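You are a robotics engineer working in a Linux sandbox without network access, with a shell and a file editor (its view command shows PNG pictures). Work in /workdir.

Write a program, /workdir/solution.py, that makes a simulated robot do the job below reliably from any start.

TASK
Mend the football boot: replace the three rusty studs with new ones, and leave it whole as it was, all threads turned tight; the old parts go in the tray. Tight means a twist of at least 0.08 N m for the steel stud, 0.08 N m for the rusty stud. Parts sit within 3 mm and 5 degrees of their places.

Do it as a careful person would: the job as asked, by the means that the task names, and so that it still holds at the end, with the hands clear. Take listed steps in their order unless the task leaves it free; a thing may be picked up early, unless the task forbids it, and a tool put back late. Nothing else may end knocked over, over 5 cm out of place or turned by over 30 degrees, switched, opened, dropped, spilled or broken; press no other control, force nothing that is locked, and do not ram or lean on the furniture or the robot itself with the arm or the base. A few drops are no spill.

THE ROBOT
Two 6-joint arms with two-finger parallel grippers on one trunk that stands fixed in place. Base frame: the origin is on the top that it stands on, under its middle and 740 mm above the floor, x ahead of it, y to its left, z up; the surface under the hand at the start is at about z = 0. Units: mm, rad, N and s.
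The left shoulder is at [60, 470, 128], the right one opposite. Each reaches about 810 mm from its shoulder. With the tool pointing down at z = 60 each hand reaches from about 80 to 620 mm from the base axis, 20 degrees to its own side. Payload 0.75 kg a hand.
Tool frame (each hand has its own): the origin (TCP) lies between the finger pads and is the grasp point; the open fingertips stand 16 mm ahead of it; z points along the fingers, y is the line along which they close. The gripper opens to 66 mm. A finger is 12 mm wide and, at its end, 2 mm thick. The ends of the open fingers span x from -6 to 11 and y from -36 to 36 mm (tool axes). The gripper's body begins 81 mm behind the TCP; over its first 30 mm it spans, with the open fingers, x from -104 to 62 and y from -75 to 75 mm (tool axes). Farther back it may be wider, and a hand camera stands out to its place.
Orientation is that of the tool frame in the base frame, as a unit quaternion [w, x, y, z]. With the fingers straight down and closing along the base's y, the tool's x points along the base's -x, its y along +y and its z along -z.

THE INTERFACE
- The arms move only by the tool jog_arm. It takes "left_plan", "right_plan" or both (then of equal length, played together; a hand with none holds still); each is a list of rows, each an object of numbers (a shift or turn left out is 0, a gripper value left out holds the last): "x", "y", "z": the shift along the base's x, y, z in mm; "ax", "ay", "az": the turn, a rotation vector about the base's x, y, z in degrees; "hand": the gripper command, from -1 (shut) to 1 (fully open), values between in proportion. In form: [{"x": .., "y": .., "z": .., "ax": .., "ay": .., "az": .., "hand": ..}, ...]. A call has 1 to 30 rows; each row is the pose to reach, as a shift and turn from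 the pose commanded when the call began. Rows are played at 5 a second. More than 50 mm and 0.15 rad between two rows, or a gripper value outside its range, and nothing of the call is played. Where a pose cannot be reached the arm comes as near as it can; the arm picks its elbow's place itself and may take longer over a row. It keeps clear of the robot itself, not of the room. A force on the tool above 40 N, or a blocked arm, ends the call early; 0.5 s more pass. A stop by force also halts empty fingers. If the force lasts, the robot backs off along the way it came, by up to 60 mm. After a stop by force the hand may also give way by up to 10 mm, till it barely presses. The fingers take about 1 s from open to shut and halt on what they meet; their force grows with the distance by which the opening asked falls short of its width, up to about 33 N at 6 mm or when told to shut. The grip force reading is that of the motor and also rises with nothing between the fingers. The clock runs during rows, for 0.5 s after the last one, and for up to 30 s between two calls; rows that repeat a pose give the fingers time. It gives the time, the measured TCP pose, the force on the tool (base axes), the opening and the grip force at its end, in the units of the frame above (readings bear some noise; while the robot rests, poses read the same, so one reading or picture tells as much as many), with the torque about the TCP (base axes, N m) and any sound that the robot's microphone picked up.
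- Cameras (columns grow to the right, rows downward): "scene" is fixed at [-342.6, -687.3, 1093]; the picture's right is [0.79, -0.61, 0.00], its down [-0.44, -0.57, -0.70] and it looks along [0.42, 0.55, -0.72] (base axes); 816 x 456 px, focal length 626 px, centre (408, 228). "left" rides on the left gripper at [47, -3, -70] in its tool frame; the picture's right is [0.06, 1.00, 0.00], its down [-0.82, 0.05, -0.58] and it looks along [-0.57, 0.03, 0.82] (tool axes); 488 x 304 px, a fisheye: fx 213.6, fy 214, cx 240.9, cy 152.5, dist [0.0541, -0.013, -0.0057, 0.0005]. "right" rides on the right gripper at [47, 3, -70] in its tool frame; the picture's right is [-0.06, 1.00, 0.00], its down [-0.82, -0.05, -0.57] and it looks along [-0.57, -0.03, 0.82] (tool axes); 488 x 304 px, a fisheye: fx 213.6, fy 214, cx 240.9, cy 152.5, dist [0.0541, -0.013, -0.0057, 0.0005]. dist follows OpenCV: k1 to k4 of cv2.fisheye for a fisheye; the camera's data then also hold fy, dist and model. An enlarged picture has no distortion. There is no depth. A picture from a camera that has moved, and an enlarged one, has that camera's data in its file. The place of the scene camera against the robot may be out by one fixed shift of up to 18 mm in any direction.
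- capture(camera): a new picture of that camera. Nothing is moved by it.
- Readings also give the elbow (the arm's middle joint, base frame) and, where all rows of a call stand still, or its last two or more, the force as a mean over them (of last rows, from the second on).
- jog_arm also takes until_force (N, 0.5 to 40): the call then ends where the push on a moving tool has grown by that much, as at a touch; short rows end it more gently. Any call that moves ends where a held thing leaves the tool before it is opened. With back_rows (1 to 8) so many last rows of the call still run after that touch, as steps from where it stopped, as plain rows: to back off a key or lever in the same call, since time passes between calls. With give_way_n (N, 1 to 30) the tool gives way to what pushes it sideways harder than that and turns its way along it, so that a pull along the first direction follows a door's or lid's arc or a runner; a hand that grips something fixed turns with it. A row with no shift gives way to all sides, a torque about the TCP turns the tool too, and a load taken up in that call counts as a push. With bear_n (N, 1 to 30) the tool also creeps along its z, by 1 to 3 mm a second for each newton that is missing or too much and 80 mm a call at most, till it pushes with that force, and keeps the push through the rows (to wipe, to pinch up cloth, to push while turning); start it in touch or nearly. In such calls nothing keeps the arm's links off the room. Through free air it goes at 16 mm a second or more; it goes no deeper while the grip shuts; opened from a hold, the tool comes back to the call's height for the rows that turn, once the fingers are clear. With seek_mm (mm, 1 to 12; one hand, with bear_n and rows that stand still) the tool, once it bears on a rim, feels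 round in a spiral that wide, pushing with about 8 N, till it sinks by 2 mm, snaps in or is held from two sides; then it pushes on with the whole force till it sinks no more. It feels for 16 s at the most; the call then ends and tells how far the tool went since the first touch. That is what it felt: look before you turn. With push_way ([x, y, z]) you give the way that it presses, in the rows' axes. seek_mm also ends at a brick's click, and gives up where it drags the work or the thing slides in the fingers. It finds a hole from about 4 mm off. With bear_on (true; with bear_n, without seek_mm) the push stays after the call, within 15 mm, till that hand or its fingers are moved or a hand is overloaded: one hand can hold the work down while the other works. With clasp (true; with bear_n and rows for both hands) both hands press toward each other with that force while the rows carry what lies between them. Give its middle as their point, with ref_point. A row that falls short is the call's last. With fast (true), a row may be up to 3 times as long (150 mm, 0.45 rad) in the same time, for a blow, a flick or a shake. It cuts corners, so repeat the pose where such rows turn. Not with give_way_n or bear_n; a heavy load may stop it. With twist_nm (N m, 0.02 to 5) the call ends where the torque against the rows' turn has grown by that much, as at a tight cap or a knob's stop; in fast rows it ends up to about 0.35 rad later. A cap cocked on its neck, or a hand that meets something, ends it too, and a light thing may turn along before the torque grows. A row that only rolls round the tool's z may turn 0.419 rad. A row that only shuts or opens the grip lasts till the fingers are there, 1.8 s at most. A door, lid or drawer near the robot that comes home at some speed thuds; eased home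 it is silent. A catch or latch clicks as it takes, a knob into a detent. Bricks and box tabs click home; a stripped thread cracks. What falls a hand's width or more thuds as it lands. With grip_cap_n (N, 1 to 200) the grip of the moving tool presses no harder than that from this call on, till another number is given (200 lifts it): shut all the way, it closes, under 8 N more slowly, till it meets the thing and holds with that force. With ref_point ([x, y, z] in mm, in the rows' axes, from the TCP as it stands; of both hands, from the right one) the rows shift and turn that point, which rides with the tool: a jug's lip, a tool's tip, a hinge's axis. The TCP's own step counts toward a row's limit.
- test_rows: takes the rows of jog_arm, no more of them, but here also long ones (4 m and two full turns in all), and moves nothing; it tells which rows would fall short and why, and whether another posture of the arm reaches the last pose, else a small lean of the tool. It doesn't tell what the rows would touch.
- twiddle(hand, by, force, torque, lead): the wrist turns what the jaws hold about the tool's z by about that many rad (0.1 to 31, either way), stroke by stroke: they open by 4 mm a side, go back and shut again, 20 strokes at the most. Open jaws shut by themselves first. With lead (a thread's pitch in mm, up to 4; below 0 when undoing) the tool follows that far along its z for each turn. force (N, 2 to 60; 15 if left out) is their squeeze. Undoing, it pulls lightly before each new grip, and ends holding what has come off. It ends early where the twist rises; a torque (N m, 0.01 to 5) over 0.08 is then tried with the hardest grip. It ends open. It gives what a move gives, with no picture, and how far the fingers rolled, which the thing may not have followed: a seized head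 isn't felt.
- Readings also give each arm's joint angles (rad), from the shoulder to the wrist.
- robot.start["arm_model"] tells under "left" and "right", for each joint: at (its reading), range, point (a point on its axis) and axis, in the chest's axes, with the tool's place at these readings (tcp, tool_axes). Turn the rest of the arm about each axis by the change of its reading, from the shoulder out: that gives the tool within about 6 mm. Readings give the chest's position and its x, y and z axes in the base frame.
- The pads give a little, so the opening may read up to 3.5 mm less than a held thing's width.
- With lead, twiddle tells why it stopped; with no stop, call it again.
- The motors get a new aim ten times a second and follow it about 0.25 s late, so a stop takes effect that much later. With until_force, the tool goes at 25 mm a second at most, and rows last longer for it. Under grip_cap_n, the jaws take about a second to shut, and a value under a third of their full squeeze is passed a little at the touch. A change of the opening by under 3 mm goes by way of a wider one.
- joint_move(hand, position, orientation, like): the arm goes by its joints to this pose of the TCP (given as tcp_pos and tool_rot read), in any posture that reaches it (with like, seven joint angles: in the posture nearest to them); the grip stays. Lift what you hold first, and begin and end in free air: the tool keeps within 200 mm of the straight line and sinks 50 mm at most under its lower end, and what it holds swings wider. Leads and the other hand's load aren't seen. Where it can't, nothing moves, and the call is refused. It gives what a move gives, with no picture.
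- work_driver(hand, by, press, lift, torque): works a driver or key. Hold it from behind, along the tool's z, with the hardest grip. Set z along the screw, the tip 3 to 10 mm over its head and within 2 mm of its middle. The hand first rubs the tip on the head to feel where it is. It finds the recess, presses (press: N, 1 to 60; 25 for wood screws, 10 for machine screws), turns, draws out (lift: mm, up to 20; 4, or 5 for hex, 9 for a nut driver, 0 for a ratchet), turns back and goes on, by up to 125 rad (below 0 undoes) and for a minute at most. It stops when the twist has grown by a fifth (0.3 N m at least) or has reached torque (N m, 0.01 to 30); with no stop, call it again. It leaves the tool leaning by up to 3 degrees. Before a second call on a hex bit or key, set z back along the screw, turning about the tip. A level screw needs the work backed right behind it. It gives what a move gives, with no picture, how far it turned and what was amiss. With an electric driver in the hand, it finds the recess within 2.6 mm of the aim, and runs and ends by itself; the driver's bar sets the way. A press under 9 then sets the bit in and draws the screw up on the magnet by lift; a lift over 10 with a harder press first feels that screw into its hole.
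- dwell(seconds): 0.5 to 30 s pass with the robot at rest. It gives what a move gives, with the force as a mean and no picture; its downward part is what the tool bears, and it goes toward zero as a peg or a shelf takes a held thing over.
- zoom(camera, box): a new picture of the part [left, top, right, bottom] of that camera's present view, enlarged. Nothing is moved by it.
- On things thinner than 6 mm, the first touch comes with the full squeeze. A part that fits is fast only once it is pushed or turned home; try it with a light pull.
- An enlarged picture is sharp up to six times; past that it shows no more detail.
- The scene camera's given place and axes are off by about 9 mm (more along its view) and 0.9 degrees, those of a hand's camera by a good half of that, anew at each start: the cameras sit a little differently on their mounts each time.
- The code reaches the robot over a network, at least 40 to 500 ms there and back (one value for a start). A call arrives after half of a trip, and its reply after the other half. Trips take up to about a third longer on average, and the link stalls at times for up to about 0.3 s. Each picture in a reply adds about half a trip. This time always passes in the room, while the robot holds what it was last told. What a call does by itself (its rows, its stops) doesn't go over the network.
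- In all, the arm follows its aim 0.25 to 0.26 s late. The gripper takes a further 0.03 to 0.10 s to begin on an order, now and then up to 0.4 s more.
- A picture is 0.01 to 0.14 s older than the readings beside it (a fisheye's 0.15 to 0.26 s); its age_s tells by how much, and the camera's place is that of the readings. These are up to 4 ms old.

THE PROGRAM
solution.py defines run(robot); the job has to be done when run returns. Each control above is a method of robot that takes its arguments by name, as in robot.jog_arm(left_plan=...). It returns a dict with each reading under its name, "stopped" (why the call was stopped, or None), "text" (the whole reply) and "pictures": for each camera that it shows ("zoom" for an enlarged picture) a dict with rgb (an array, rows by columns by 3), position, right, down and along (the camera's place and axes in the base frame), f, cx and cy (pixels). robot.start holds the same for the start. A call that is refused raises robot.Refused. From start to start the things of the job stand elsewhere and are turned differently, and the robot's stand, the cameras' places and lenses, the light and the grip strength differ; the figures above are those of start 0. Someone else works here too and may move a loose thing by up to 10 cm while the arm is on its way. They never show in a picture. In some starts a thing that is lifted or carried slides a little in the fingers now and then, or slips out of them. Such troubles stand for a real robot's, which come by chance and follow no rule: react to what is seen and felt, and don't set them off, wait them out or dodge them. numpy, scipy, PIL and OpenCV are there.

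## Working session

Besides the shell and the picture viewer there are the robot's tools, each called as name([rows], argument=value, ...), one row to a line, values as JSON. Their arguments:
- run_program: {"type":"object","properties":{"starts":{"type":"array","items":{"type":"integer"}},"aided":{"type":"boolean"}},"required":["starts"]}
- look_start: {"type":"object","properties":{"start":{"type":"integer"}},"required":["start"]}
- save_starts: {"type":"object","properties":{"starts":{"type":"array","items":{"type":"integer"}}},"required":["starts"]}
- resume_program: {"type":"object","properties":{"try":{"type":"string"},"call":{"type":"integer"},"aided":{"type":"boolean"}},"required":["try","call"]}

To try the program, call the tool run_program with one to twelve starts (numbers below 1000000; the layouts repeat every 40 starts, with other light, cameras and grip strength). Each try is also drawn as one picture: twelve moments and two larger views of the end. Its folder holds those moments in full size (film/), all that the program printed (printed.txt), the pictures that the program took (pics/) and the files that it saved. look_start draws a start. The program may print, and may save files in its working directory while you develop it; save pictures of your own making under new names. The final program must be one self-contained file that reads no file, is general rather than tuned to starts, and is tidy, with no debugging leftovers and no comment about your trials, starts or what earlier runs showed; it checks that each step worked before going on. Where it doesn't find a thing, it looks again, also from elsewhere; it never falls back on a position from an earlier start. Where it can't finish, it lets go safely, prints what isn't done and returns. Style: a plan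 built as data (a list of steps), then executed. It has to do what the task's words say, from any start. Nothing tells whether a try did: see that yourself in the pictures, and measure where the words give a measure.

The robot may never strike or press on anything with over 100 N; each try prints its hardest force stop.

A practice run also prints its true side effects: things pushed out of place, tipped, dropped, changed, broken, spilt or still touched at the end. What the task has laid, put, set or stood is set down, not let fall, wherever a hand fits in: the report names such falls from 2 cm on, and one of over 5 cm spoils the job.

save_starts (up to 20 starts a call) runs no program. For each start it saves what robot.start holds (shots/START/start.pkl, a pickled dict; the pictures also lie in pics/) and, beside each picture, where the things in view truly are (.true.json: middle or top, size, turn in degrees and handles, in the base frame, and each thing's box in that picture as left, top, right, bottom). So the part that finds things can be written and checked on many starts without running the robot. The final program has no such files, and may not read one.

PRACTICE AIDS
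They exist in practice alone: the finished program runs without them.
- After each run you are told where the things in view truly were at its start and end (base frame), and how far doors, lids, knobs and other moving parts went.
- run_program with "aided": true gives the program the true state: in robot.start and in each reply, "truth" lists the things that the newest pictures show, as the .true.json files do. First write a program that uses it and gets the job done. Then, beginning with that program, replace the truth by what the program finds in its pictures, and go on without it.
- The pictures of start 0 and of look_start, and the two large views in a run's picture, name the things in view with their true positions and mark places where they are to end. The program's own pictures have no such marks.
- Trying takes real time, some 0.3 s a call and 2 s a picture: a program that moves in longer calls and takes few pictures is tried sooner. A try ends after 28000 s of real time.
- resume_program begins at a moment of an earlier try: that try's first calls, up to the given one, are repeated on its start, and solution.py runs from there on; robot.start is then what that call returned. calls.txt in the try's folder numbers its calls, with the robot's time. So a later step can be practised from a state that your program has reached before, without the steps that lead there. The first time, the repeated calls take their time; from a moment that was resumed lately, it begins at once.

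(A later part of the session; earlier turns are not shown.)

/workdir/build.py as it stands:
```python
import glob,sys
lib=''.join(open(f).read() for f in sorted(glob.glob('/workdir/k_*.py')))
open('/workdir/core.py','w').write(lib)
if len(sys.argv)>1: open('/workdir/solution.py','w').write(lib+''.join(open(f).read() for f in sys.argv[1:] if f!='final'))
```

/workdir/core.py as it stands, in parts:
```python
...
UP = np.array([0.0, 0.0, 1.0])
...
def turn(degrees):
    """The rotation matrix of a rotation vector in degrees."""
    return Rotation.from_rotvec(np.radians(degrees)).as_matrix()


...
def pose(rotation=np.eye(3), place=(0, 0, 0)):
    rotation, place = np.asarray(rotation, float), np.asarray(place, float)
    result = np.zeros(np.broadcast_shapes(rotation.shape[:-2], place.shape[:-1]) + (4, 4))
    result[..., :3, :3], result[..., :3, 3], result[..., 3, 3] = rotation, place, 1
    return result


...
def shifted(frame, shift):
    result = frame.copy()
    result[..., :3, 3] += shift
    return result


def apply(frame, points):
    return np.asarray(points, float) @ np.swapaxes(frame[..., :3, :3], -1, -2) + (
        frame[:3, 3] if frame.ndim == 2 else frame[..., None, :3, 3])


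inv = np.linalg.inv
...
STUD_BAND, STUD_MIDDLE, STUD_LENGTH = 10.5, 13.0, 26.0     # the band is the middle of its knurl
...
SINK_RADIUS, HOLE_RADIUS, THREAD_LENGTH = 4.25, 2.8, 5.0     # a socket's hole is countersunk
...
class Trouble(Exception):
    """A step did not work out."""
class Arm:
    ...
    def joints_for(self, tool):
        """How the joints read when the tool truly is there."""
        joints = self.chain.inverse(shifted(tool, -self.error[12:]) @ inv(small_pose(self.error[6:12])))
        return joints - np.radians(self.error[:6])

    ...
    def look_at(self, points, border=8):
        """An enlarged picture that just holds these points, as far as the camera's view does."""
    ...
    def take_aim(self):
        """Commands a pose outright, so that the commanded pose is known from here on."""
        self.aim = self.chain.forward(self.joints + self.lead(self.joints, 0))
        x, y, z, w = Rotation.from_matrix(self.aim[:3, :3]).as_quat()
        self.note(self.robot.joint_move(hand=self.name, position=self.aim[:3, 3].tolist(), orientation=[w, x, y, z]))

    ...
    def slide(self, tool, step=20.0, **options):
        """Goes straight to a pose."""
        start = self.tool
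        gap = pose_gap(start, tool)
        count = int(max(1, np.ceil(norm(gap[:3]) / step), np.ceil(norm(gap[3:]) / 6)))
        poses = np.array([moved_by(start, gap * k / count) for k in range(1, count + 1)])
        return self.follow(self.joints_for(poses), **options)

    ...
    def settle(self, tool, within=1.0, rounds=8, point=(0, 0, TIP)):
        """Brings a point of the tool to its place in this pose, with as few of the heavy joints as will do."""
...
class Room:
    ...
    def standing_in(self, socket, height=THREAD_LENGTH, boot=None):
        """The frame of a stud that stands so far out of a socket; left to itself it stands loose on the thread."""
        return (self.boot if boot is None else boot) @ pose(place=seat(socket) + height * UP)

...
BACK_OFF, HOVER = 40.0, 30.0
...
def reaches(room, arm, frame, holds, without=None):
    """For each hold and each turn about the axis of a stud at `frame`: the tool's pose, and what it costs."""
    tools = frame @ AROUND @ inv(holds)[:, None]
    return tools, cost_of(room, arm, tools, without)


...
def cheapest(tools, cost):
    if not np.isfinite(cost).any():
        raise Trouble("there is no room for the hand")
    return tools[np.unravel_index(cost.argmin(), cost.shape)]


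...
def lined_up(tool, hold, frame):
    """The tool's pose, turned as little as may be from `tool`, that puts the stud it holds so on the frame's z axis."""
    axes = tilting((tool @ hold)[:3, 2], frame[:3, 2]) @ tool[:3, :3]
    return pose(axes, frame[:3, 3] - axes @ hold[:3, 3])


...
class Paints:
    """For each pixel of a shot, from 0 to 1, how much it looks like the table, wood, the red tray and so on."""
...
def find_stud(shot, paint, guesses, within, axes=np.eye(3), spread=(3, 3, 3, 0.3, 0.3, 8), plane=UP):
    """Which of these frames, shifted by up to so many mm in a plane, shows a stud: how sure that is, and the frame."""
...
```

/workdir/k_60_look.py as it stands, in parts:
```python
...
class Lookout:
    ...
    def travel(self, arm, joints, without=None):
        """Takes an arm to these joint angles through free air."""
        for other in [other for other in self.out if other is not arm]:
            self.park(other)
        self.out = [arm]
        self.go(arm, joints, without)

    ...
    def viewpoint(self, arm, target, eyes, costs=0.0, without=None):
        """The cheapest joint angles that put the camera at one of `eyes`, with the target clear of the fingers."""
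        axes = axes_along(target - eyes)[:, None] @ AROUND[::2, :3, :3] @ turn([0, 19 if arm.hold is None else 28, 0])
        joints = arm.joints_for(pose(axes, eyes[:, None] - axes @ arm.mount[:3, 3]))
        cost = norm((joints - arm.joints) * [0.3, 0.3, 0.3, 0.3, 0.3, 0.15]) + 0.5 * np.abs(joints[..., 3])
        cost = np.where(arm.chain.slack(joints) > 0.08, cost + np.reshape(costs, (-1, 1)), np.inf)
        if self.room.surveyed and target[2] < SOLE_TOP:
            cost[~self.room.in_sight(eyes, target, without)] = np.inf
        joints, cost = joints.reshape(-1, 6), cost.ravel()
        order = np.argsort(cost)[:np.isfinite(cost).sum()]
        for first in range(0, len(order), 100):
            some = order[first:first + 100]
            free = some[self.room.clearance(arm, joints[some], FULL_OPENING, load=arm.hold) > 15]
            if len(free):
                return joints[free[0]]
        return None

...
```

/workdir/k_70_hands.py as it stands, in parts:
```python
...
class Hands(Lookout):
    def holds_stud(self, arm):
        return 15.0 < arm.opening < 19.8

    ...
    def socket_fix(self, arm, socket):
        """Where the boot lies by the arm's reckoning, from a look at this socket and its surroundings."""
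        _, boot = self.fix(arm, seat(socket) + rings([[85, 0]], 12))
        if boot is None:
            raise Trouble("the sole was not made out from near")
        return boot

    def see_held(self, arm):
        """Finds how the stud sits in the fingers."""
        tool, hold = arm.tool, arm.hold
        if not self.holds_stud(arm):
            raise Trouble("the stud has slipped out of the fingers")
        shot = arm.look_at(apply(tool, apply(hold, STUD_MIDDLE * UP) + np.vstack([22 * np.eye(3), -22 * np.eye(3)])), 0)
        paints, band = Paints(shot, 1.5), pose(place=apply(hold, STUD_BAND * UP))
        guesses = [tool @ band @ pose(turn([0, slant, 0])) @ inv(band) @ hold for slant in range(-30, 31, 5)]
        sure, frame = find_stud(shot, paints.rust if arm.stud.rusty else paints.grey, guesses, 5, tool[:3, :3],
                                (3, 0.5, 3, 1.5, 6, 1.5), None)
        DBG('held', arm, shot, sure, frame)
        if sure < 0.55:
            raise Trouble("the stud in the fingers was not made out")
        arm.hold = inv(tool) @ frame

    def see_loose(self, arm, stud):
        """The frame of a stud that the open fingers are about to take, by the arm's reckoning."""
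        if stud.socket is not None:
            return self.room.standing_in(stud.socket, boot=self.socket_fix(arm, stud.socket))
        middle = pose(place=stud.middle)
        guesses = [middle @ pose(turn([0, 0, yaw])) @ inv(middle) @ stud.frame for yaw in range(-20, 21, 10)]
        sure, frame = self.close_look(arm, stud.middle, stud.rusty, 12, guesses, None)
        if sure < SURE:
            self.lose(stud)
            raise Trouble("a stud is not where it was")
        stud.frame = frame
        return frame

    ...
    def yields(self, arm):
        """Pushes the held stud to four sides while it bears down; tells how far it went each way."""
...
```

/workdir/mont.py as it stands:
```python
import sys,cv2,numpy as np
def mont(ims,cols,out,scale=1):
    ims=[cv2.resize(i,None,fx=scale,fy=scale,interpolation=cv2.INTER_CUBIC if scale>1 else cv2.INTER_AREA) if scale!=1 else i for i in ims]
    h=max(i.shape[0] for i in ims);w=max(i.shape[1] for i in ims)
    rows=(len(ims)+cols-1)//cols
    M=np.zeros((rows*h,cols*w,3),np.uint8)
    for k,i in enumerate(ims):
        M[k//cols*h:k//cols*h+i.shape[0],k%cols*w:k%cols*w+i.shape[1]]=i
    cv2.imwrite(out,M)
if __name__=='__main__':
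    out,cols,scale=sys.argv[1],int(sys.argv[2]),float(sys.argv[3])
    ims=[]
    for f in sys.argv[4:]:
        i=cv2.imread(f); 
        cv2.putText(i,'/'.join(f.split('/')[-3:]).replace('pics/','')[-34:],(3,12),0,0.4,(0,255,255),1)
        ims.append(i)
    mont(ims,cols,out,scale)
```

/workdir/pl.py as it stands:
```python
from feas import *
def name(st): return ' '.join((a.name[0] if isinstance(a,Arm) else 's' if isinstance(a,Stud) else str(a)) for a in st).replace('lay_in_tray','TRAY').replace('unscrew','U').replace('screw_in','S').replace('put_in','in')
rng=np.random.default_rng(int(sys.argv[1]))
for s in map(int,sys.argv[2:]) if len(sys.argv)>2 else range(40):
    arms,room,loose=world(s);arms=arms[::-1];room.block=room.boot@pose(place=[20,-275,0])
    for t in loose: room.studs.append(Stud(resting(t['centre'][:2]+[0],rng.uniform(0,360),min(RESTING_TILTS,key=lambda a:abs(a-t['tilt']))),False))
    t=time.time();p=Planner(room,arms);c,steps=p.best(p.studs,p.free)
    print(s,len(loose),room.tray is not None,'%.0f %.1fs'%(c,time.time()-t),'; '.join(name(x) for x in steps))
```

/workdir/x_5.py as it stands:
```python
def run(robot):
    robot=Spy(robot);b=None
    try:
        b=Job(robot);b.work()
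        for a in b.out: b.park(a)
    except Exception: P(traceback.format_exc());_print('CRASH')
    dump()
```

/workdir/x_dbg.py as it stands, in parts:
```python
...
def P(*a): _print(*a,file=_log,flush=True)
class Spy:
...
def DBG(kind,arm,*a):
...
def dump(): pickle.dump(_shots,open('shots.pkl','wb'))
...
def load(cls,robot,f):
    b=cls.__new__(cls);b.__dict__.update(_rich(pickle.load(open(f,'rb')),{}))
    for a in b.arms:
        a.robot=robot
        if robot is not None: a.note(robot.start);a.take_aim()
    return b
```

```bash
cd /workdir; grep -v gripped runs/026_start0/log.txt | cut -c1-200 | sed -n '9,200p' | sed 's/  */ /g' | head -120
```

```text
24 t45 l fix #6 0.91 [ 0.3 -1.4 0. 0.5 0.3 0.1] [1.26, 0.86, 0.84, 0.18, 0.31, 0.1]
26 t49 l fix #7 0.94 [-2. -2.5 -0.2 0.2 -0.1 -0.1] [1.28, 0.79, 0.85, 0.19, 0.31, 0.09]
28 t52 l fix #8 0.92 [ 0.8 -0.6 -0.2 0.1 0.1 -0.3] [1.25, 0.5, 0.84, 0.16, 0.3, 0.07]
===== 28 t52 r step survey
30 t55 l box tray 0.71 [243.8 239. -4.3]
30 t55 l box block 0.00 False
30 t55 l wide #9
32 t58 l box tray 0.85 [245.1 242. 4.4]
32 t58 l box block 0.00 False
32 t58 l wide #10
35 t65 r box tray 0.00 False
35 t65 r box block 0.76 [ 219.1 -252.5 6.6]
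35 t65 r wide #11
36 t65 r stud #12 0.99 [ 252.8 -118.1 14.4] tilt 0.1 [('s', [245.0, -118.0, 13.0], 5.0, 0)]
37 t65 r stud #13 0.97 [ 274. -152.8 14.3] tilt 0.1 [('s', [266.0, -153.0, 13.0], -178.0, 0)]
39 t69 r box tray 0.00 False
39 t69 r box block 0.75 [ 217. -254.1 6. ]
39 t69 r wide #14
40 t69 r stud #15 0.96 [ 105.9 -137.5 14.2] tilt 0.0 [('s', [97.0, -140.0, 13.0], -70.0, 0)]
42 t72 r box tray 0.00 False
42 t72 r box block 0.84 [ 215.6 -262.3 8.6]
42 t72 r wide #16
44 t74 r box tray 0.00 False
44 t74 r box block 0.78 [ 223.3 -262.4 7.7]
44 t74 r wide #17
46 t77 r box tray 0.00 False
46 t77 r box block 0.64 [ 215.2 -260. -1.3]
46 t77 r wide #18
47 t77 r stud #19 0.25 [ 135.6 -247.9 9.5] tilt 90.0 []
48 t77 r stud #20 0.34 [ 107.8 -566.4 9.5] tilt 90.0 []
48 t77 r plan unscrew l 2; lay_in_tray l; unscrew r 1; put_in r 2; pick l [221. -81. 164.] 0; lay_in_tray l; unscrew l 5; lay_in_tray l; pick r [ 253. -118. 14.] -38; put_in r 5; screw_in l 5; pick 
===== 48 t77 r step unscrew l 2
53 t96 l fix #21 0.87 [0.6 0.8 0.1 0. 0.4 0.2] [0.58, 0.59, 0.23, 0.26, 0.25, 0.11]
83 t160 l at pulled [ 0.2 -0.6 8. ] q7 2.79 w 17.4 F [-0.8 5.2 -3.3] Mz -0.01 [('r', [163.0, -26.0, 177.0], -14.0, 1)]
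85 t161 l held #22 0.72 [168.3 -24.6 197.4] tilt 0.7 band [-0.4 0.3 12.7] slant -0.3 side 0.2 [('r', [163.0, -25.0, 198.0], -14.0, 1)]
===== 85 t161 r step lay_in_tray l
87 t166 l box tray 0.08 [193.8 241.4 -0.2]
87 t166 l box block 0.00 False
87 t166 l wide #23
88 t166 l held #24 0.78 [254. 242. 188.5] tilt 27.8 band [-0.4 0.3 12.7] slant -0.0 side 0.4 [('r', [251.0, 242.0, 189.0], -135.0, 28)]
 ! 91 jog_arm stopped in row 6 (left hand): the force on the tool changed by as much as was asked; the commanded pose now lies on the row's line, as far along as the tool got ["stopped in row 6 (lef
91 t173 l at laid [ 0.2 -0.6 0.1] q7 1.68 w 17.3 F [ 1.2 -0.3 1.3] Mz -0.03 [('r', [243.0, 239.0, 17.0], -51.0, 0)]
93 t175 l at released [0. 0. 0.] q7 1.68 w 32.3 F [-0.4 -0.4 -0.2] Mz -0.00 [('r', [242.0, 239.0, 17.0], -51.0, 0)]
94 t176 l at backed [-0. 0.1 40. ] q7 1.68 w 32.3 F [ 0.1 -0.6 -2.2] Mz -0.01 []
===== 94 t176 r step unscrew r 1
98 t184 r fix #25 0.86 [ 2.8 -4.6 1.2 -0.4 -0.1 -0.2] [0.57, 0.64, 0.31, 0.29, 0.26, 0.12]
133 t251 r at pulled [0.1 0.2 6.9] q7 -2.80 w 17.3 F [ 0.7 0.8 -1.7] Mz -0.01 [('r', [217.0, -80.0, 177.0], -50.0, 0)]
135 t252 r held #26 0.73 [222.2 -83.2 200.8] tilt 0.5 band [-3. -0.4 12. ] slant -1.0 side 0.2 [('r', [217.0, -79.0, 200.0], -50.0, 0)]
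===== 135 t252 r step put_in r 2
138 t260 r held #27 0.70 [168.9 -25.6 198.7] tilt 0.2 band [-2.9 -0.4 11.9] slant -0.9 side 0.3 [('r', [158.0, -24.0, 198.0], 80.0, 0)]
139 t260 r fix #28 0.81 [-5.3 0.3 -1.5 -0.2 0.9 -0.3] [1.14, 1.44, 0.85, 0.64, 0.55, 0.19]
140 t262 r at above [ 0.4 -0.5 0.1] q7 1.38 w 17.3 F [0.9 5.2 1.2] Mz -0.02 [('r', [162.0, -25.0, 182.0], 80.0, 1)]
141 t262 r held #29 0.70 [167.5 -26.3 181.4] tilt 0.4 band [-2.8 -0.4 11.9] slant -0.6 side 0.2 [('r', [162.0, -25.0, 182.0], 80.0, 1)]
142 t262 r fix #30 0.89 [-0.5 -0.2 -0.3 -0. -0.3 -0.1] [1.07, 1.41, 0.93, 0.74, 0.6, 0.21]
147 t266 r at above [0.2 0.6 0. ] q7 1.38 w 17.6 F [ 0.3 -1.3 -0.8] Mz -0.04 [('r', [163.0, -24.0, 174.0], 79.0, 0)]
148 t267 r at pressed [ 0.7 -0.1 -0.7] q7 1.38 w 17.6 F [ 0.4 0.5 11.5] Mz -0.05 [('r', [163.0, -25.0, 169.0], 78.0, 0)]
149 t267 r held #31 0.67 [168.3 -25.9 168.6] tilt 0.5 band [-3.1 -0.3 11.9] slant 0.0 side 0.2 [('r', [163.0, -25.0, 169.0], 78.0, 0)]
150 t267 r fix #32 0.90 [-0.4 -0.1 0.2 -0. 0.1 0. ] [1.13, 1.33, 1.12, 0.77, 0.72, 0.24]
150 t267 r off [ 0.7 -0.1 -0.2]
152 t269 r at released [0. 0. 0.] q7 1.38 w 32.7 F [0.8 2.7 0.7] Mz 0.01 [('r', [163.0, -25.0, 169.0], 78.0, 0)]
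153 t271 r at backed [ 0.2 -0.5 40. ] q7 1.38 w 32.7 F [-1.7 -4. -1.8] Mz -0.03 []
===== 153 t271 r step pick l [167. -26. 169.] 0
158 t282 l fix #33 0.91 [-1.1 0.1 -0.6 -0.2 -0. -0.1] [0.91, 0.69, 0.45, 0.27, 0.37, 0.14]
160 t283 l fix #34 0.92 [-0.3 -0.2 0.7 -0.2 -0.2 -0.2] [0.87, 0.58, 0.44, 0.27, 0.41, 0.14]
162 t285 l at before grip [-0.1 0.5 0.6] q7 -0.20 w 32.3 F [-0.1 -2.3 -0.1] Mz -0.02 [('r', [163.0, -25.0, 169.0], 78.0, 0)]
164 t288 l at pulled [-0.1 -0.1 8.6] q7 -0.20 w 17.6 F [-0.7 5.9 -2.8] Mz 0.04 [('r', [163.0, -25.0, 178.0], 78.0, 0)]
166 t289 l held #35 0.74 [167. -26. 197.6] tilt 0.3 band [-0.4 0.3 11.5] slant -0.9 side 0.2 [('r', [163.0, -25.0, 198.0], 78.0, 0)]
===== 166 t289 r step lay_in_tray l
167 t289 l held #36 0.75 [167. -26. 197.6] tilt 0.4 band [-0.4 0.3 11.5] slant -0.9 side 0.2 [('r', [163.0, -25.0, 198.0], 78.0, 0)]
 ! 170 jog_arm stopped in row 5 (left hand): the force on the tool changed by as much as was asked; the commanded pose now lies on the row's line, as far along as the tool got ["stopped in row 5 (le
170 t298 l at laid [ 1.1 -1.2 0.1] q7 -2.44 w 17.6 F [ 0.6 -2.3 3. ] Mz 0.04 [('r', [212.0, 251.0, 17.0], -27.0, 0)]
172 t299 l at released [0. 0. 0.] q7 -2.44 w 32.4 F [ 1.2 -1.1 -0.4] Mz 0.00 [('r', [212.0, 251.0, 17.0], -27.0, 0)]
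173 t301 l at backed [-0.2 0.1 40. ] q7 -2.44 w 32.4 F [ 0.8 -1. -1.2] Mz 0.01 []
===== 173 t301 r step unscrew l 5
176 t304 l fix #37 0.91 [ 0.9 0.4 -0.5 -0.1 0.3 0. ] [0.79, 0.88, 0.44, 0.32, 0.33, 0.2]
208 t369 l at pulled [ 0.3 -0. 9. ] q7 2.79 w 17.6 F [ 0.1 -0.7 -2. ] Mz -0.01 [('r', [211.0, 110.0, 178.0], -16.0, 1)]
210 t370 l held #38 0.75 [214.9 110.8 196.7] tilt 0.3 band [-1.9 0.2 11.9] slant -0.7 side 0.2 [('r', [211.0, 110.0, 197.0], -16.0, 1)]
===== 210 t370 r step lay_in_tray l
211 t370 l held #39 0.75 [214.9 110.8 196.7] tilt 0.2 band [-1.9 0.2 11.9] slant -0.7 side 0.1 [('r', [211.0, 110.0, 197.0], -16.0, 1)]
 ! 214 jog_arm stopped in row 6 (left hand): the force on the tool changed by as much as was asked; the commanded pose now lies on the row's line, as far along as the tool got ["stopped in row 6 (le
214 t378 l at laid [ 1.3 -1.3 0.3] q7 0.59 w 17.6 F [ 0.9 -1.1 3.2] Mz -0.00 [('r', [275.0, 228.0, 17.0], -123.0, 0)]
216 t380 l at released [0. 0. 0.] q7 0.59 w 32.4 F [-0.4 -0.7 -0.5] Mz 0.01 [('r', [275.0, 229.0, 17.0], -123.0, 0)]
217 t382 l at backed [-0. 0.2 40. ] q7 0.59 w 32.4 F [ 0.9 0.7 -1.7] Mz 0.01 []
===== 217 t382 r step pick r [ 253. -118. 14.] -38
221 t389 r stud #40 0.82 [ 248.3 -117.3 12.5] tilt 0.1 [('s', [245.0, -118.0, 13.0], 5.0, 0)]
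223 t390 r stud #41 0.83 [ 249.2 -119.6 13.4] tilt 0.2 [('s', [245.0, -118.0, 13.0], 5.0, 0)]
232 t398 r at before grip [0.5 0.6 0.1] q7 1.16 w 32.7 F [-1. -0.3 0.1] Mz 0.05 [('s', [245.0, -118.0, 13.0], 5.0, 0)]
234 t400 r at pulled [2.6 1.3 7.5] q7 1.20 w 17.6 F [ 0.1 1.2 -2.1] Mz 0.01 [('s', [247.0, -117.0, 21.0], 5.0, 0)]
236 t401 r held #42 0.71 [ 252.3 -117.5 41.5] tilt 0.8 band [ 2.8 -0.1 10.9] slant -37.3 side -1.0 [('s', [248.0, -116.0, 42.0], 5.0, 0)]
===== 236 t401 r step put_in r 5
238 t404 r held #43 0.69 [213.6 110.7 197.2] tilt 0.6 band [ 2.7 -0.3 10.8] slant -37.3 side -0.1 [('s', [210.0, 112.0, 197.0], -14.0, 1)]
239 t404 r fix #44 0.93 [-0.5 0.6 0.1 0.1 0.2 -0.3] [1.59, 1.11, 0.48, 0.43, 0.68, 0.28]
248 t412 r at above [1.4 1.6 0.2] q7 2.47 w 17.6 F [1. 1.7 0.3] Mz -0.01 [('s', [212.0, 112.0, 181.0], -14.0, 1)]
249 t412 r held #45 0.69 [215.9 108.8 183. ] tilt 8.3 band [ 1.7 -0.3 8. ] slant -45.5 side 0.2 [('s', [212.0, 112.0, 181.0], -14.0, 1)]
250 t412 r fix #46 0.92 [-0.6 -0.3 -0.4 0. 0.2 -0. ] [1.51, 1.14, 0.49, 0.48, 0.72, 0.25]
259 t420 r at above [1.4 0.9 1.1] q7 2.27 w 17.6 F [-0.4 0. -0.3] Mz 0.02 [('s', [212.0, 113.0, 173.0], -13.0, 7)]
260 t422 r at pressed [3.5 2.1 2.2] q7 2.26 w 17.6 F [0.8 0.3 5.2] Mz -0.03 [('s', [214.0, 115.0, 170.0], -14.0, 8)]
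261 t422 r held #47 0.72 [217.5 113.3 170.7] tilt 8.0 band [ 2.9 -0.2 10. ] slant -38.1 side -0.4 [('s', [214.0, 115.0, 170.0], -14.0, 8)]
262 t422 r fix #48 0.84 [0.2 0.1 0.4 0.1 0.1 0.1] [1.25, 1.08, 0.52, 0.48, 0.69, 0.35]
262 t422 r off [3.4 5.9 2.2]
264 t423 r held #49 0.72 [219.4 115.6 182.2] tilt 8.7 band [ 2.8 -0.2 10.6] slant -37.4 side -0.2 [('s', [216.0, 116.0, 182.0], -15.0, 8)]
265 t423 r fix #50 0.87 [-0.3 0. 0.3 -0.3 -0.1 -0.1] [1.3, 1.08, 0.56, 0.5, 0.69, 0.28]
272 t429 r at above [0.3 0.5 0.2] q7 2.48 w 17.6 F [0.1 0.9 0.8] Mz -0.04 [('s', [212.0, 111.0, 181.0], -15.0, 0)]
273 t429 r held #51 0.68 [214.6 109.8 180.9] tilt 1.0 band [ 2.8 -0.4 10.6] slant -37.3 side 0.5 [('s', [211.0, 111.0, 181.0], -15.0, 0)]
274 t429 r fix #52 0.94 [-0.2 -0.2 0.2 0.1 0.2 -0.1] [1.47, 1.12, 0.47, 0.46, 0.7, 0.25]
283 t437 r at above [-1. 0.2 -0.8] q7 2.46 w 17.6 F [1.8 2. 1.7] Mz -0.02 [('s', [211.0, 111.0, 171.0], -14.0, 0)]
284 t438 r at pressed [-0.6 -0.1 0.9] q7 2.46 w 17.6 F [ -2.1 -11.8 9.3] Mz 0.05 [('s', [211.0, 110.0, 169.0], -16.0, 0)]
285 t438 r held #53 0.76 [214.3 108.8 169.9] tilt 1.3 band [ 2.3 -0.1 10.1] slant -38.6 side -0.3 [('s', [211.0, 110.0, 169.0], -16.0, 0)]
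286 t438 r fix #54 0.90 [ 0.1 -0.1 -0.1 0.2 0.1 -0.3] [1.26, 0.8, 0.37, 0.36, 0.68, 0.22]
286 t438 r off [ 0.2 -0.9 0.8]
288 t440 r at released [0. 0. 0.] q7 2.46 w 32.7 F [0.4 1.4 1. ] Mz -0.01 [('s', [211.0, 110.0, 169.0], -16.0, 0)]
289 t442 r at backed [ 4.5 -23.9 31.8] q7 2.46 w 32.7 F [ 2.3 4.8 -0.3] Mz 0.01 []
===== 289 t442 r step screw_in l 5
293 t451 l fix #55 0.98 [ 0.1 0.2 0.8 -0.1 0.1 -0.3] [1.16, 1.13, 0.47, 0.44, 0.48, 0.24]
303 t462 l at rolled [ 0.8 0.7 -1. ] q7 -2.79 w 17.4 F [ 2.2 -1.6 0. ] Mz -0.03 [('s', [211.0, 110.0, 168.0], 26.0, 0)]
310 t474 l at rolled [ 1.2 0.7 -0.3] q7 -2.79 w 17.5 F [ 0.8 -0.6 6.3] Mz 0.01 [('s', [211.0, 110.0, 168.0], 66.0, 0)]
317 t485 l at rolled [ 0.9 1. -0.5] q7 -2.79 w 17.0 F [ 0.7 -0.3 4.6] Mz -0.02 [('s', [211.0, 110.0, 167.0], 108.0, 0)]
323 t496 l at rolled [ 0.8 1. -1. ] q7 -2.79 w 17.5 F [ 0.6 -2.2 7.1] Mz -0.05 [('s', [211.0, 110.0, 166.0], 146.0, 0)]
330 t507 l at rolled [1.3 0.4 0.4] q7 -2.79 w 17.5 F [-0.4 1.7 6.5] Mz -0.06 [('s', [211.0, 110.0, 166.0], -172.0, 0)]
337 t518 l at rolled [ 1. 0.9 -0.7] q7 -2.79 w 17.6 F [ 0.3 -3.5 5.6] Mz -0.04 [('s', [211.0, 110.0, 165.0], -129.0, 0)]
```

View /workdir/runs/026_start0/film.png

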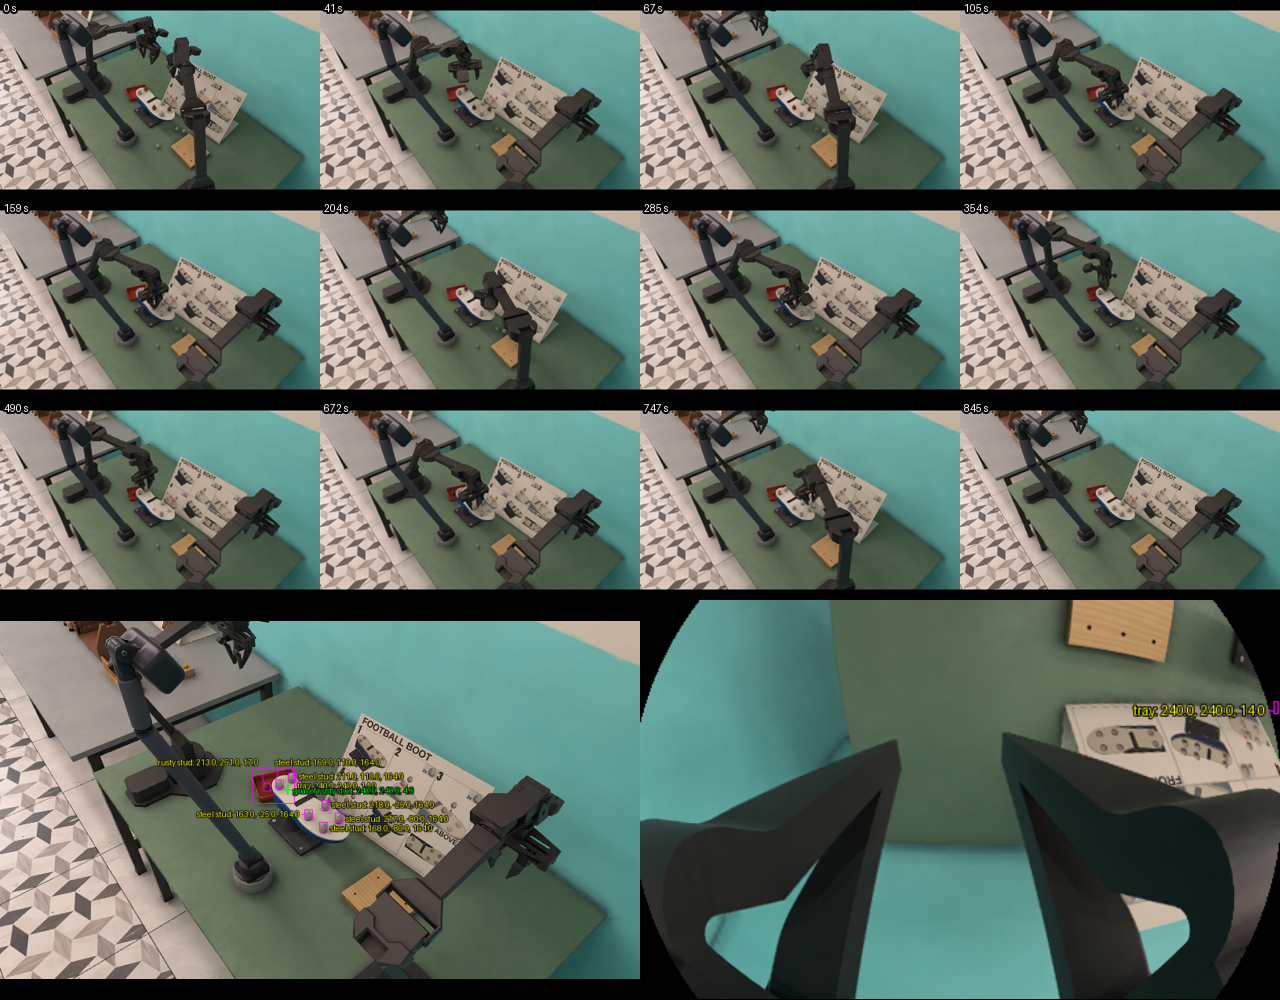

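```bash
cd /workdir && grep -v gripped runs/026_start0/log.txt | cut -c1-170 | sed -n '129,300p' | sed 's/  */ /g' | grep -v -e "q7 -\?2.79" -e "q7 -\?2.80" -e released -e backed -e ' fix ' | head -70; ls runs/026_start0/pics | wc -l; ls runs/026_start0/pics | sed 's/^[0-9]*_//' | sort | uniq -c; head -c 600 runs/026_start0/calls.txt; cut -d' ' -f2- runs/026_start0/calls.txt | grep -o "jog_arm\|zoom\|joint_move" | sort | uniq -c; cat runs/026_start0/printed.txt; du -sh runs/026_start0
```

```text
 ! 344 jog_arm stopped in row 14 (left hand): the torque grew by the amount asked; the commanded pose is now the measured one ['stopped in row 14 (left hand): the torqu
344 t529 l at rolled [ 2.1 0.9 -1.8] q7 -1.89 w 17.6 F [-0.3 1.9 2. ] Mz 0.05 [('s', [211.0, 110.0, 164.0], -8.0, 0)]
350 t538 l at rolled [ 0.2 -0.3 0.5] q7 1.83 w 17.4 F [-1.9 2.5 -0.4] Mz -0.26 [('s', [211.0, 110.0, 164.0], -30.0, 0)]
355 t542 l stud #57 0.67 [214.4 109.4 164. ] tilt 0.2 [('s', [211.0, 110.0, 164.0], -30.0, 0)]
355 t542 l height [-0.2 -0.2 -0.2]
===== 355 t542 r step pick r [ 274. -153. 14.] -10
359 t550 r stud #58 0.73 [ 269.5 -152.8 13.6] tilt 0.0 [('s', [266.0, -153.0, 13.0], -178.0, 0)]
361 t551 r stud #59 0.76 [ 269.8 -152.7 13.5] tilt 0.1 [('s', [266.0, -153.0, 13.0], -178.0, 0)]
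363 t553 r at before grip [-0.3 -0.4 0.3] q7 2.05 w 32.7 F [ 1.1 0.3 -0.8] Mz -0.04 [('s', [266.0, -153.0, 13.0], -178.0, 0)]
365 t556 r at pulled [ 0.5 0.5 10.2] q7 2.04 w 17.1 F [-0.1 0.2 -2.1] Mz 0.03 [('s', [266.0, -153.0, 23.0], -178.0, 0)]
367 t557 r held #60 0.77 [ 270.2 -154.2 43.4] tilt 0.6 band [ 0.5 -0.4 11.6] slant -11.0 side -0.1 [('s', [266.0, -154.0, 44.0], -178.0, 0)]
===== 367 t557 r step put_in r 2
370 t564 r held #61 0.67 [166.9 -26.2 199.9] tilt 0.7 band [ 0.5 -0.4 11.9] slant -10.6 side 0.2 [('s', [161.0, -26.0, 200.0], -27.0, 1)]
373 t566 r at above [-0. -0.7 -0.1] q7 -0.03 w 17.1 F [0.4 2.5 1. ] Mz 0.01 [('s', [163.0, -26.0, 181.0], -27.0, 1)]
374 t566 r held #63 0.70 [167.6 -26.6 181.3] tilt 0.2 band [ 0.5 -0.5 11.9] slant -10.4 side 0.5 [('s', [163.0, -26.0, 181.0], -27.0, 1)]
379 t570 r at above [ 0.6 -0.1 -0. ] q7 -0.03 w 17.1 F [-0.3 0.2 -1.1] Mz -0.00 [('s', [163.0, -25.0, 174.0], -27.0, 1)]
380 t571 r at pressed [ 0.6 -0.1 1. ] q7 -0.03 w 17.5 F [0.1 2.4 1.2] Mz 0.00 [('s', [163.0, -25.0, 170.0], -26.0, 1)]
381 t571 r held #65 0.63 [167.9 -26.6 171. ] tilt 3.0 band [ 1.4 -0.6 11.5] slant -7.5 side 1.1 [('s', [163.0, -25.0, 170.0], -26.0, 1)]
382 t571 r off [ 0.5 -1.5 1.5]
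384 t572 r held #67 0.68 [168.6 -26.7 184. ] tilt 0.5 band [ 0.4 -0.5 11.8] slant -10.3 side 0.8 [('s', [164.0, -26.0, 184.0], -26.0, 1)]
387 t575 r at above [ 0.2 -0.6 0.1] q7 -0.03 w 17.5 F [ 0.2 -1.1 -0.8] Mz -0.04 [('s', [163.0, -26.0, 182.0], -26.0, 1)]
388 t575 r held #69 0.70 [167.5 -26.3 181.1] tilt 0.2 band [ 0.3 -0.5 12.1] slant -10.3 side 0.5 [('s', [163.0, -26.0, 182.0], -26.0, 1)]
390 t576 r at above [ 0.3 -0.5 -0.3] q7 -0.03 w 17.5 F [0.6 2.9 2. ] Mz 0.03 [('s', [163.0, -25.0, 173.0], -26.0, 1)]
391 t577 r at pressed [ 0.2 -0.8 -0.6] q7 -0.02 w 17.5 F [1.5 4.5 5.8] Mz 0.05 [('s', [163.0, -25.0, 169.0], -26.0, 0)]
392 t577 r held #71 0.72 [166.7 -27.5 170.1] tilt 3.7 band [ 2. -0.1 10.9] slant -6.8 side 0.3 [('s', [163.0, -25.0, 169.0], -26.0, 0)]
393 t577 r off [-0.5 -2. 0.9]
395 t579 r held #73 0.68 [168. -26. 178.6] tilt 0.3 band [ 0.4 -0.3 12.1] slant -10.5 side 0.5 [('s', [163.0, -25.0, 179.0], -26.0, 0)]
397 t580 r at above [-0.1 -0.2 -0.7] q7 -0.02 w 17.5 F [1.3 4.9 1.2] Mz -0.01 [('s', [163.0, -26.0, 180.0], -26.0, 0)]
398 t580 r held #75 0.63 [166.8 -27.4 181.5] tilt 3.2 band [ 2. -0.2 10.8] slant -7.5 side 0.5 [('s', [163.0, -26.0, 180.0], -26.0, 0)]
401 t582 r at above [ 0.2 -0.2 -0.5] q7 -0.02 w 17.5 F [-0.1 1. -0.1] Mz 0.01 [('s', [163.0, -24.0, 171.0], -26.0, 4)]
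402 t584 r at pressed [-0. -0.5 1.3] q7 -0.02 w 17.5 F [ 1.2 2.4 13.1] Mz 0.06 [('s', [163.0, -25.0, 169.0], -25.0, 0)]
403 t584 r held #77 0.72 [166.7 -27.6 170.8] tilt 4.0 band [ 3.5 -0. 10.6] slant -3.4 side -0.0 [('s', [163.0, -25.0, 169.0], -25.0, 0)]
404 t584 r off [-0.7 -2.3 1.3]
406 t586 r held #79 0.70 [167.5 -25.3 176.8] tilt 0.3 band [ 1.4 -0.4 12.4] slant -7.8 side 0.8 [('s', [163.0, -25.0, 177.0], -25.0, 0)]
414 t592 r at above [ 0.2 -0.4 0.4] q7 -0.02 w 17.5 F [ 0.4 0.2 -0.8] Mz 0.01 [('s', [163.0, -25.0, 182.0], -25.0, 0)]
415 t592 r held #81 0.68 [167.4 -26.2 181.6] tilt 0.9 band [ 1.5 -0.4 12.4] slant -7.4 side 1.0 [('s', [163.0, -25.0, 182.0], -25.0, 0)]
420 t596 r at above [ 0.5 -0.2 0.4] q7 -0.02 w 17.5 F [1.8 2.6 0.8] Mz 0.03 [('s', [163.0, -25.0, 174.0], -25.0, 1)]
421 t597 r at pressed [-0. 0. -0.5] q7 -0.02 w 17.5 F [1.3 2.3 8.9] Mz 0.02 [('s', [163.0, -25.0, 169.0], -25.0, 0)]
422 t597 r held #83 0.70 [167.2 -25.8 168.5] tilt 0.9 band [ 1.4 -0.4 12.6] slant -6.8 side 1.4 [('s', [163.0, -25.0, 169.0], -25.0, 0)]
423 t597 r off [ 0.3 -0.1 -0.9]
===== 426 t600 r step screw_in l 2
 ! 481 jog_arm stopped in row 14 (left hand): the torque grew by the amount asked; the commanded pose is now the measured one ['stopped in row 14 (left hand): the torqu
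481 t690 l at rolled [ 4.1 1.1 -1.6] q7 -2.14 w 17.6 F [-0.4 0.6 3.1] Mz 0.06 [('s', [163.0, -25.0, 164.0], -10.0, 0)]
487 t700 l at rolled [4.3 0.1 0. ] q7 1.82 w 17.6 F [ 2. -2.8 -0.5] Mz -0.24 [('s', [163.0, -25.0, 164.0], -26.0, 0)]
492 t703 l stud #87 0.68 [167.4 -25.9 164.4] tilt 0.1 [('s', [163.0, -25.0, 164.0], -26.0, 0)]
492 t703 l height [-0.1 -0.4 -0.1]
===== 492 t703 r step pick r [ 106. -138. 14.] 0
498 t717 r stud #88 0.79 [ 101. -137.7 14. ] tilt 0.2 [('s', [97.0, -140.0, 13.0], -70.0, 0)]
500 t718 r stud #89 0.80 [ 101.4 -141.4 13.7] tilt 0.2 [('s', [97.0, -140.0, 13.0], -70.0, 0)]
504 t722 r at before grip [-0. 0.6 0.4] q7 -1.68 w 32.4 F [-0.3 -0.5 -1.7] Mz -0.03 [('s', [97.0, -140.0, 13.0], -70.0, 0)]
506 t724 r at pulled [-0.3 -1.7 8.3] q7 -1.68 w 17.5 F [-0.1 0. -1.5] Mz -0.01 [('s', [97.0, -140.0, 21.0], -70.0, 1)]
508 t726 r held #90 0.76 [ 99.9 -140.4 42.8] tilt 0.6 band [-0.4 -0.3 11.8] slant -0.8 side -0.6 [('s', [97.0, -139.0, 43.0], -70.0, 0)]
===== 508 t726 r step put_in r 1
510 t730 r held #91 0.71 [219.9 -82.7 198.7] tilt 0.4 band [-0.1 -0.2 11.4] slant -0.5 side -0.9 [('s', [215.0, -82.0, 199.0], -161.0, 1)]
520 t738 r at above [-0.7 -2.9 -2.5] q7 -0.35 w 17.5 F [-0.9 -0.3 -1.5] Mz -0.01 [('s', [217.0, -83.0, 179.0], -161.0, 1)]
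521 t738 r held #93 0.66 [220.8 -83.6 178.4] tilt 0.8 band [ 0. -0.3 11.4] slant -0.2 side -0.5 [('s', [217.0, -83.0, 179.0], -161.0, 1)]
526 t741 r at above [-0.5 0.3 -0.2] q7 -0.35 w 17.5 F [-0.2 1.8 0.4] Mz -0.03 [('s', [216.0, -80.0, 173.0], -161.0, 1)]
527 t742 r at pressed [-0. 0. -0.3] q7 -0.35 w 17.5 F [ 0.7 1.8 12.4] Mz -0.01 [('s', [217.0, -80.0, 169.0], -162.0, 0)]
528 t742 r held #95 0.69 [221.4 -80.5 168.4] tilt 0.4 band [-0.2 -0.3 11.7] slant 0.3 side -0.4 [('s', [217.0, -80.0, 169.0], -162.0, 0)]
529 t742 r off [ 0.1 0. -0.5]
===== 532 t746 r step screw_in r 1
547 t770 r at rolled [ 0.4 0.1 -0.7] q7 2.78 w 17.4 F [-0.6 -1.9 5.2] Mz -0.00 [('s', [217.0, -80.0, 168.0], -82.0, 0)]
560 t792 r at rolled [ 0.1 0.2 -0.6] q7 2.78 w 17.5 F [0.5 0.1 2.4] Mz 0.00 [('s', [217.0, -80.0, 166.0], -4.0, 0)]
 ! 580 jog_arm stopped in row 13 (right hand): the torque grew by the amount asked; the commanded pose is now the measured one ['stopped in row 13 (right hand): the tor
580 t825 r at rolled [ 0.4 0.7 -1.3] q7 1.47 w 17.3 F [0.6 2.6 2. ] Mz 0.01 [('s', [217.0, -80.0, 164.0], -138.0, 0)]
587 t835 r at rolled [-2.8 0.8 -0.4] q7 -1.84 w 17.3 F [ 1.3 5.1 -0.2] Mz -0.26 [('s', [217.0, -80.0, 164.0], -161.0, 0)]
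592 t838 r stud #99 0.52 [221.7 -80.7 164.2] tilt 0.3 [('s', [217.0, -80.0, 164.0], -161.0, 0)]
592 t838 r height [ 0.2 0.2 -0.7]
592 t838 r plan 
210
      1 left.json
      1 left.png
      1 right.json
      1 right.png
      1 scene.json
      1 scene.png
    102 zoom.json
    102 zoom.png
1 1.3 s joint_move
2 2.1 s jog_arm
3 5.8 s jog_arm
4 6.6 s joint_move
5 7.4 s jog_arm
6 10.4 s jog_arm
7 10.5 s zoom
8 11.1 s zoom
9 16.4 s jog_arm
10 19.2 s jog_arm
11 19.2 s zoom
12 21.1 s jog_arm
13 21.1 s zoom
14 24.0 s jog_arm
15 24.1 s zoom
16 28.8 s jog_arm
17 28.9 s zoom
18 32.7 s jog_arm
19 32.8 s zoom
20 37.1 s jog_arm
21 41.3 s jog_arm
22 41.4 s zoom
23 45.1 s jog_arm
24 45.2 s zoom
25 49.0 s jog_arm
26 49.0 s zoom
27 51.6 s jog_arm
28 51.7 s zoom
29 54.9 s jog_arm
30 55.0 s zoom
31 57.6 s jog_arm
32 57.6 s zoom
33 61.4 s jog_arm
34 65.2 s jog_arm
35 65.2 s zoom
36 65.7 s zoom
37 66    459 jog_arm
     33 joint_move
    102 zoom
80M	runs/026_start0
```

```bash
cd /workdir && d=runs/026_start0/d; python3 mont.py v/a.png 4 0.85 $d/043* $d/045* $d/047* $d/063* $d/065* $d/071* $d/099* $d/023*
```

```text
(no output)
```

View /workdir/v/a.png

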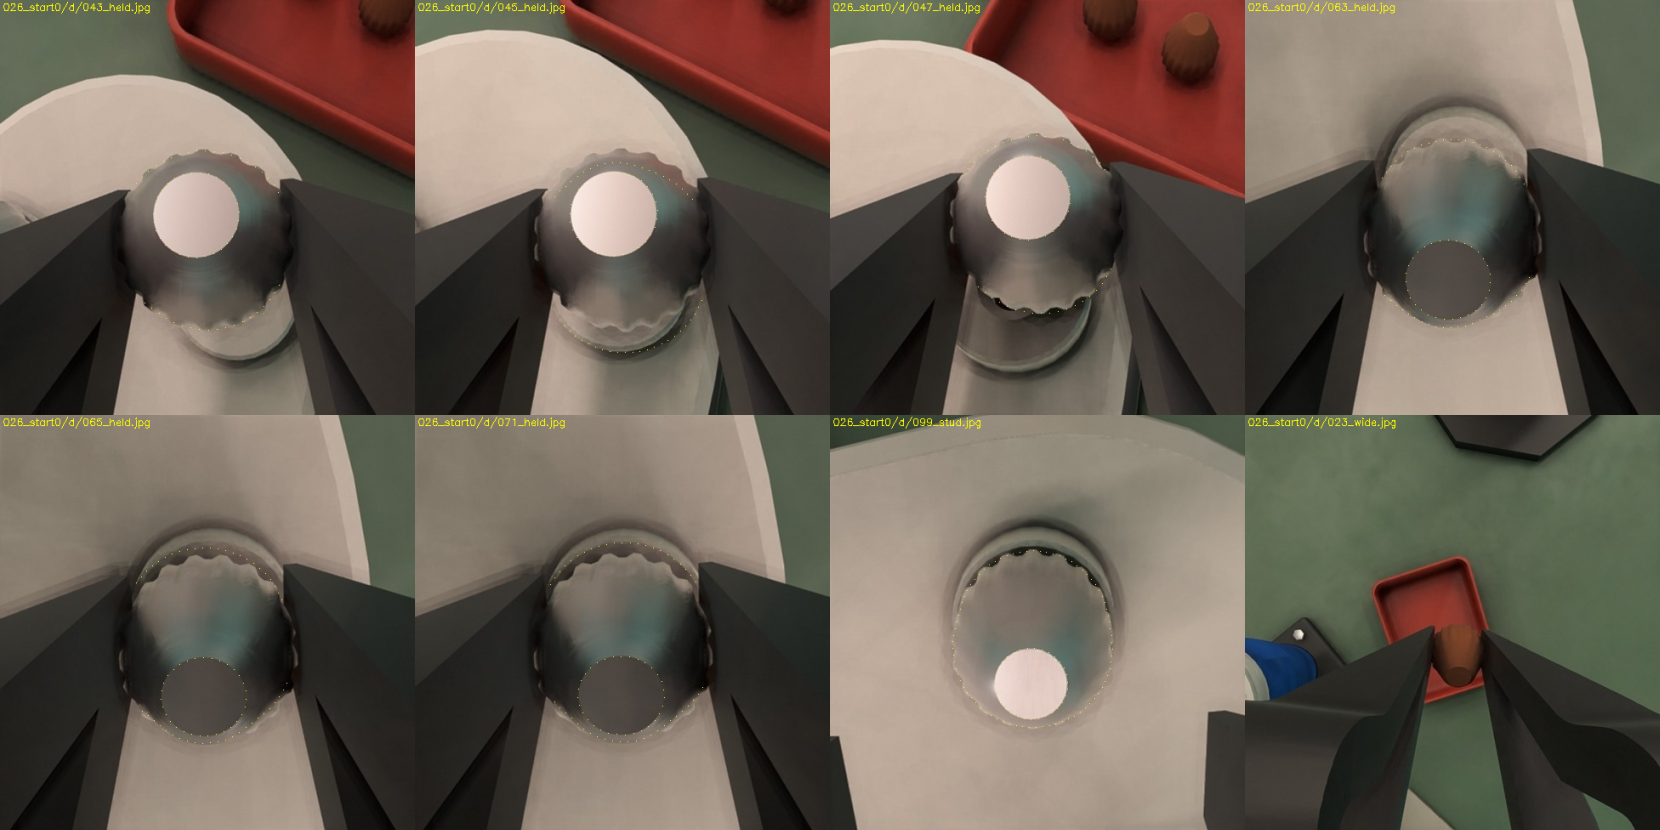

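```bash
cd /workdir && python3 - <<'E'
s=open('k_60_look.py').read()
s=s.replace("19 if arm.hold is None else 28","19 if arm.hold is None else 10")
open('k_60_look.py','w').write(s)
s=open('k_70_hands.py').read()
i=s.index("    def see_held");j=s.index("    def see_loose")
s=s[:i]+'''    def see_held(self, arm, turned=False):
        """Finds how the stud sits in the fingers. It may have slid; it only turns there when it is pushed."""
        tool, hold = arm.tool, arm.hold
        if not self.holds_stud(arm):
            raise Trouble("the stud has slipped out of the fingers")
        shot = arm.look_at(apply(tool, apply(hold, STUD_MIDDLE * UP) + np.vstack([22 * np.eye(3), -22 * np.eye(3)])), 0)
        paints, band = Paints(shot, 1.5), pose(place=apply(hold, STUD_BAND * UP))
        guesses = [tool @ band @ pose(turn([0, slant, 0])) @ inv(band) @ hold for slant in (range(-30, 31, 5) if turned else [0])]
        sure, frame = find_stud(shot, paints.rust if arm.stud.rusty else paints.grey, guesses, 5, tool[:3, :3],
                                (3, 0.5, 3, 0.2, 6 if turned else 0.2, 0.2), None)
        DBG('held', arm, shot, sure, frame)
        if sure > 0.55:
            arm.hold = inv(tool) @ frame
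        elif turned:
            raise Trouble("the stud in the fingers was not made out")
        else:
            self.see_held(arm, True)

'''+s[j:]
open('k_70_hands.py','w').write(s)
E
cat > x_6.py <<'E'
def run(robot):
    robot=Spy(robot)
    try:
        b=load(Job,robot,'/workdir/runs/026_start0/s236.pkl');room=b.room;arm=b.arms[0];socket=5
        tool = cheapest(*reaches(room, arm, room.standing_in(socket), arm.hold[None]))
        b.travel(arm, arm.joints_for(shifted(tool, HOVER * UP)))
        for off in [(0,0),(1.5,0),(0,2.5),(3.5,0),(0,-4),(-5,0),(4,4),(0,7),(0,0)]:
            P('OFFSET',off)
            for height in (12,4):
                b.see_held(arm);boot=b.socket_fix(arm,socket)
                tool = lined_up(arm.tool, arm.hold, shifted(room.standing_in(socket, THREAD_LENGTH + height, boot),[*off,0]))
                arm.slide(tool, 10)
            arm.settle(tool, 0.8, point=arm.hold[:3, 3])
            arm.slide(shifted(tool, -7 * UP), 3)
            DBG('at', arm, 'pressed', shifted(tool, -4 * UP))
            P('yield',b.yields(arm))
            arm.take_aim()
            DBG('at', arm, 'relaxed', shifted(tool, -4 * UP))
            arm.slide(shifted(arm.tool, 12 * UP), 4)
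    except Exception: P(traceback.format_exc())
    dump()
E
python3 build.py x_dbg.py x_6.py
```

```text
(no output)
```

resume_program(try="026_start0", call=236, aided=true)

```text
start 0: the program ran to its end; ended at 537 s after 183 calls; force stops 0; side effects: stud is still touched; picture: runs/027_start0/film.png
truly, at the start (base frame, mm): steel stud middle [169.0, 110.0, 164.0], turned -90.0 degrees; steel stud middle [245.0, -118.0, 13.0], turned 5.0 degrees; steel stud middle [97.0, -140.0, 13.0], turned -70.0 degrees; steel stud middle [218.0, -25.0, 164.0], turned -90.0 degrees; steel stud middle [168.0, -80.0, 164.0], turned -90.0 degrees; steel stud middle [266.0, -153.0, 13.0], turned -178.0 degrees; rusty stud middle [211.0, 110.0, 164.0], turned -90.0 degrees; rusty stud middle [163.0, -25.0, 164.0], turned -90.0 degrees; rusty stud middle [217.0, -80.0, 164.0], turned -90.0 degrees; scrap tray top [240.0, 240.0, 4.0], turned 160.0 degrees; leaflet middle [430.0, -102.0, 133.0], turned -83.0 degrees; tray middle [240.0, 240.0, 14.0], turned 160.0 degrees
truly, at the end (base frame, mm): steel stud middle [169.0, 110.0, 164.0], turned -90.0 degrees; steel stud middle [212.0, 111.0, 181.0], turned -17.0 degrees; steel stud middle [97.0, -140.0, 13.0], turned -70.0 degrees; steel stud middle [218.0, -25.0, 164.0], turned -90.0 degrees; steel stud middle [168.0, -80.0, 164.0], turned -90.0 degrees; steel stud middle [266.0, -153.0, 13.0], turned -178.0 degrees; rusty stud middle [275.0, 227.0, 17.0], turned -123.0 degrees; rusty stud middle [242.0, 238.0, 17.0], turned -52.0 degrees; rusty stud middle [212.0, 252.0, 17.0], turned -27.0 degrees; scrap tray top [240.0, 240.0, 4.0], turned 160.0 degrees; tray middle [240.0, 240.0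, 14.0], turned 160.0 degrees; leaflet middle [430.0, -102.0, 133.0], turned -83.0 degrees
```

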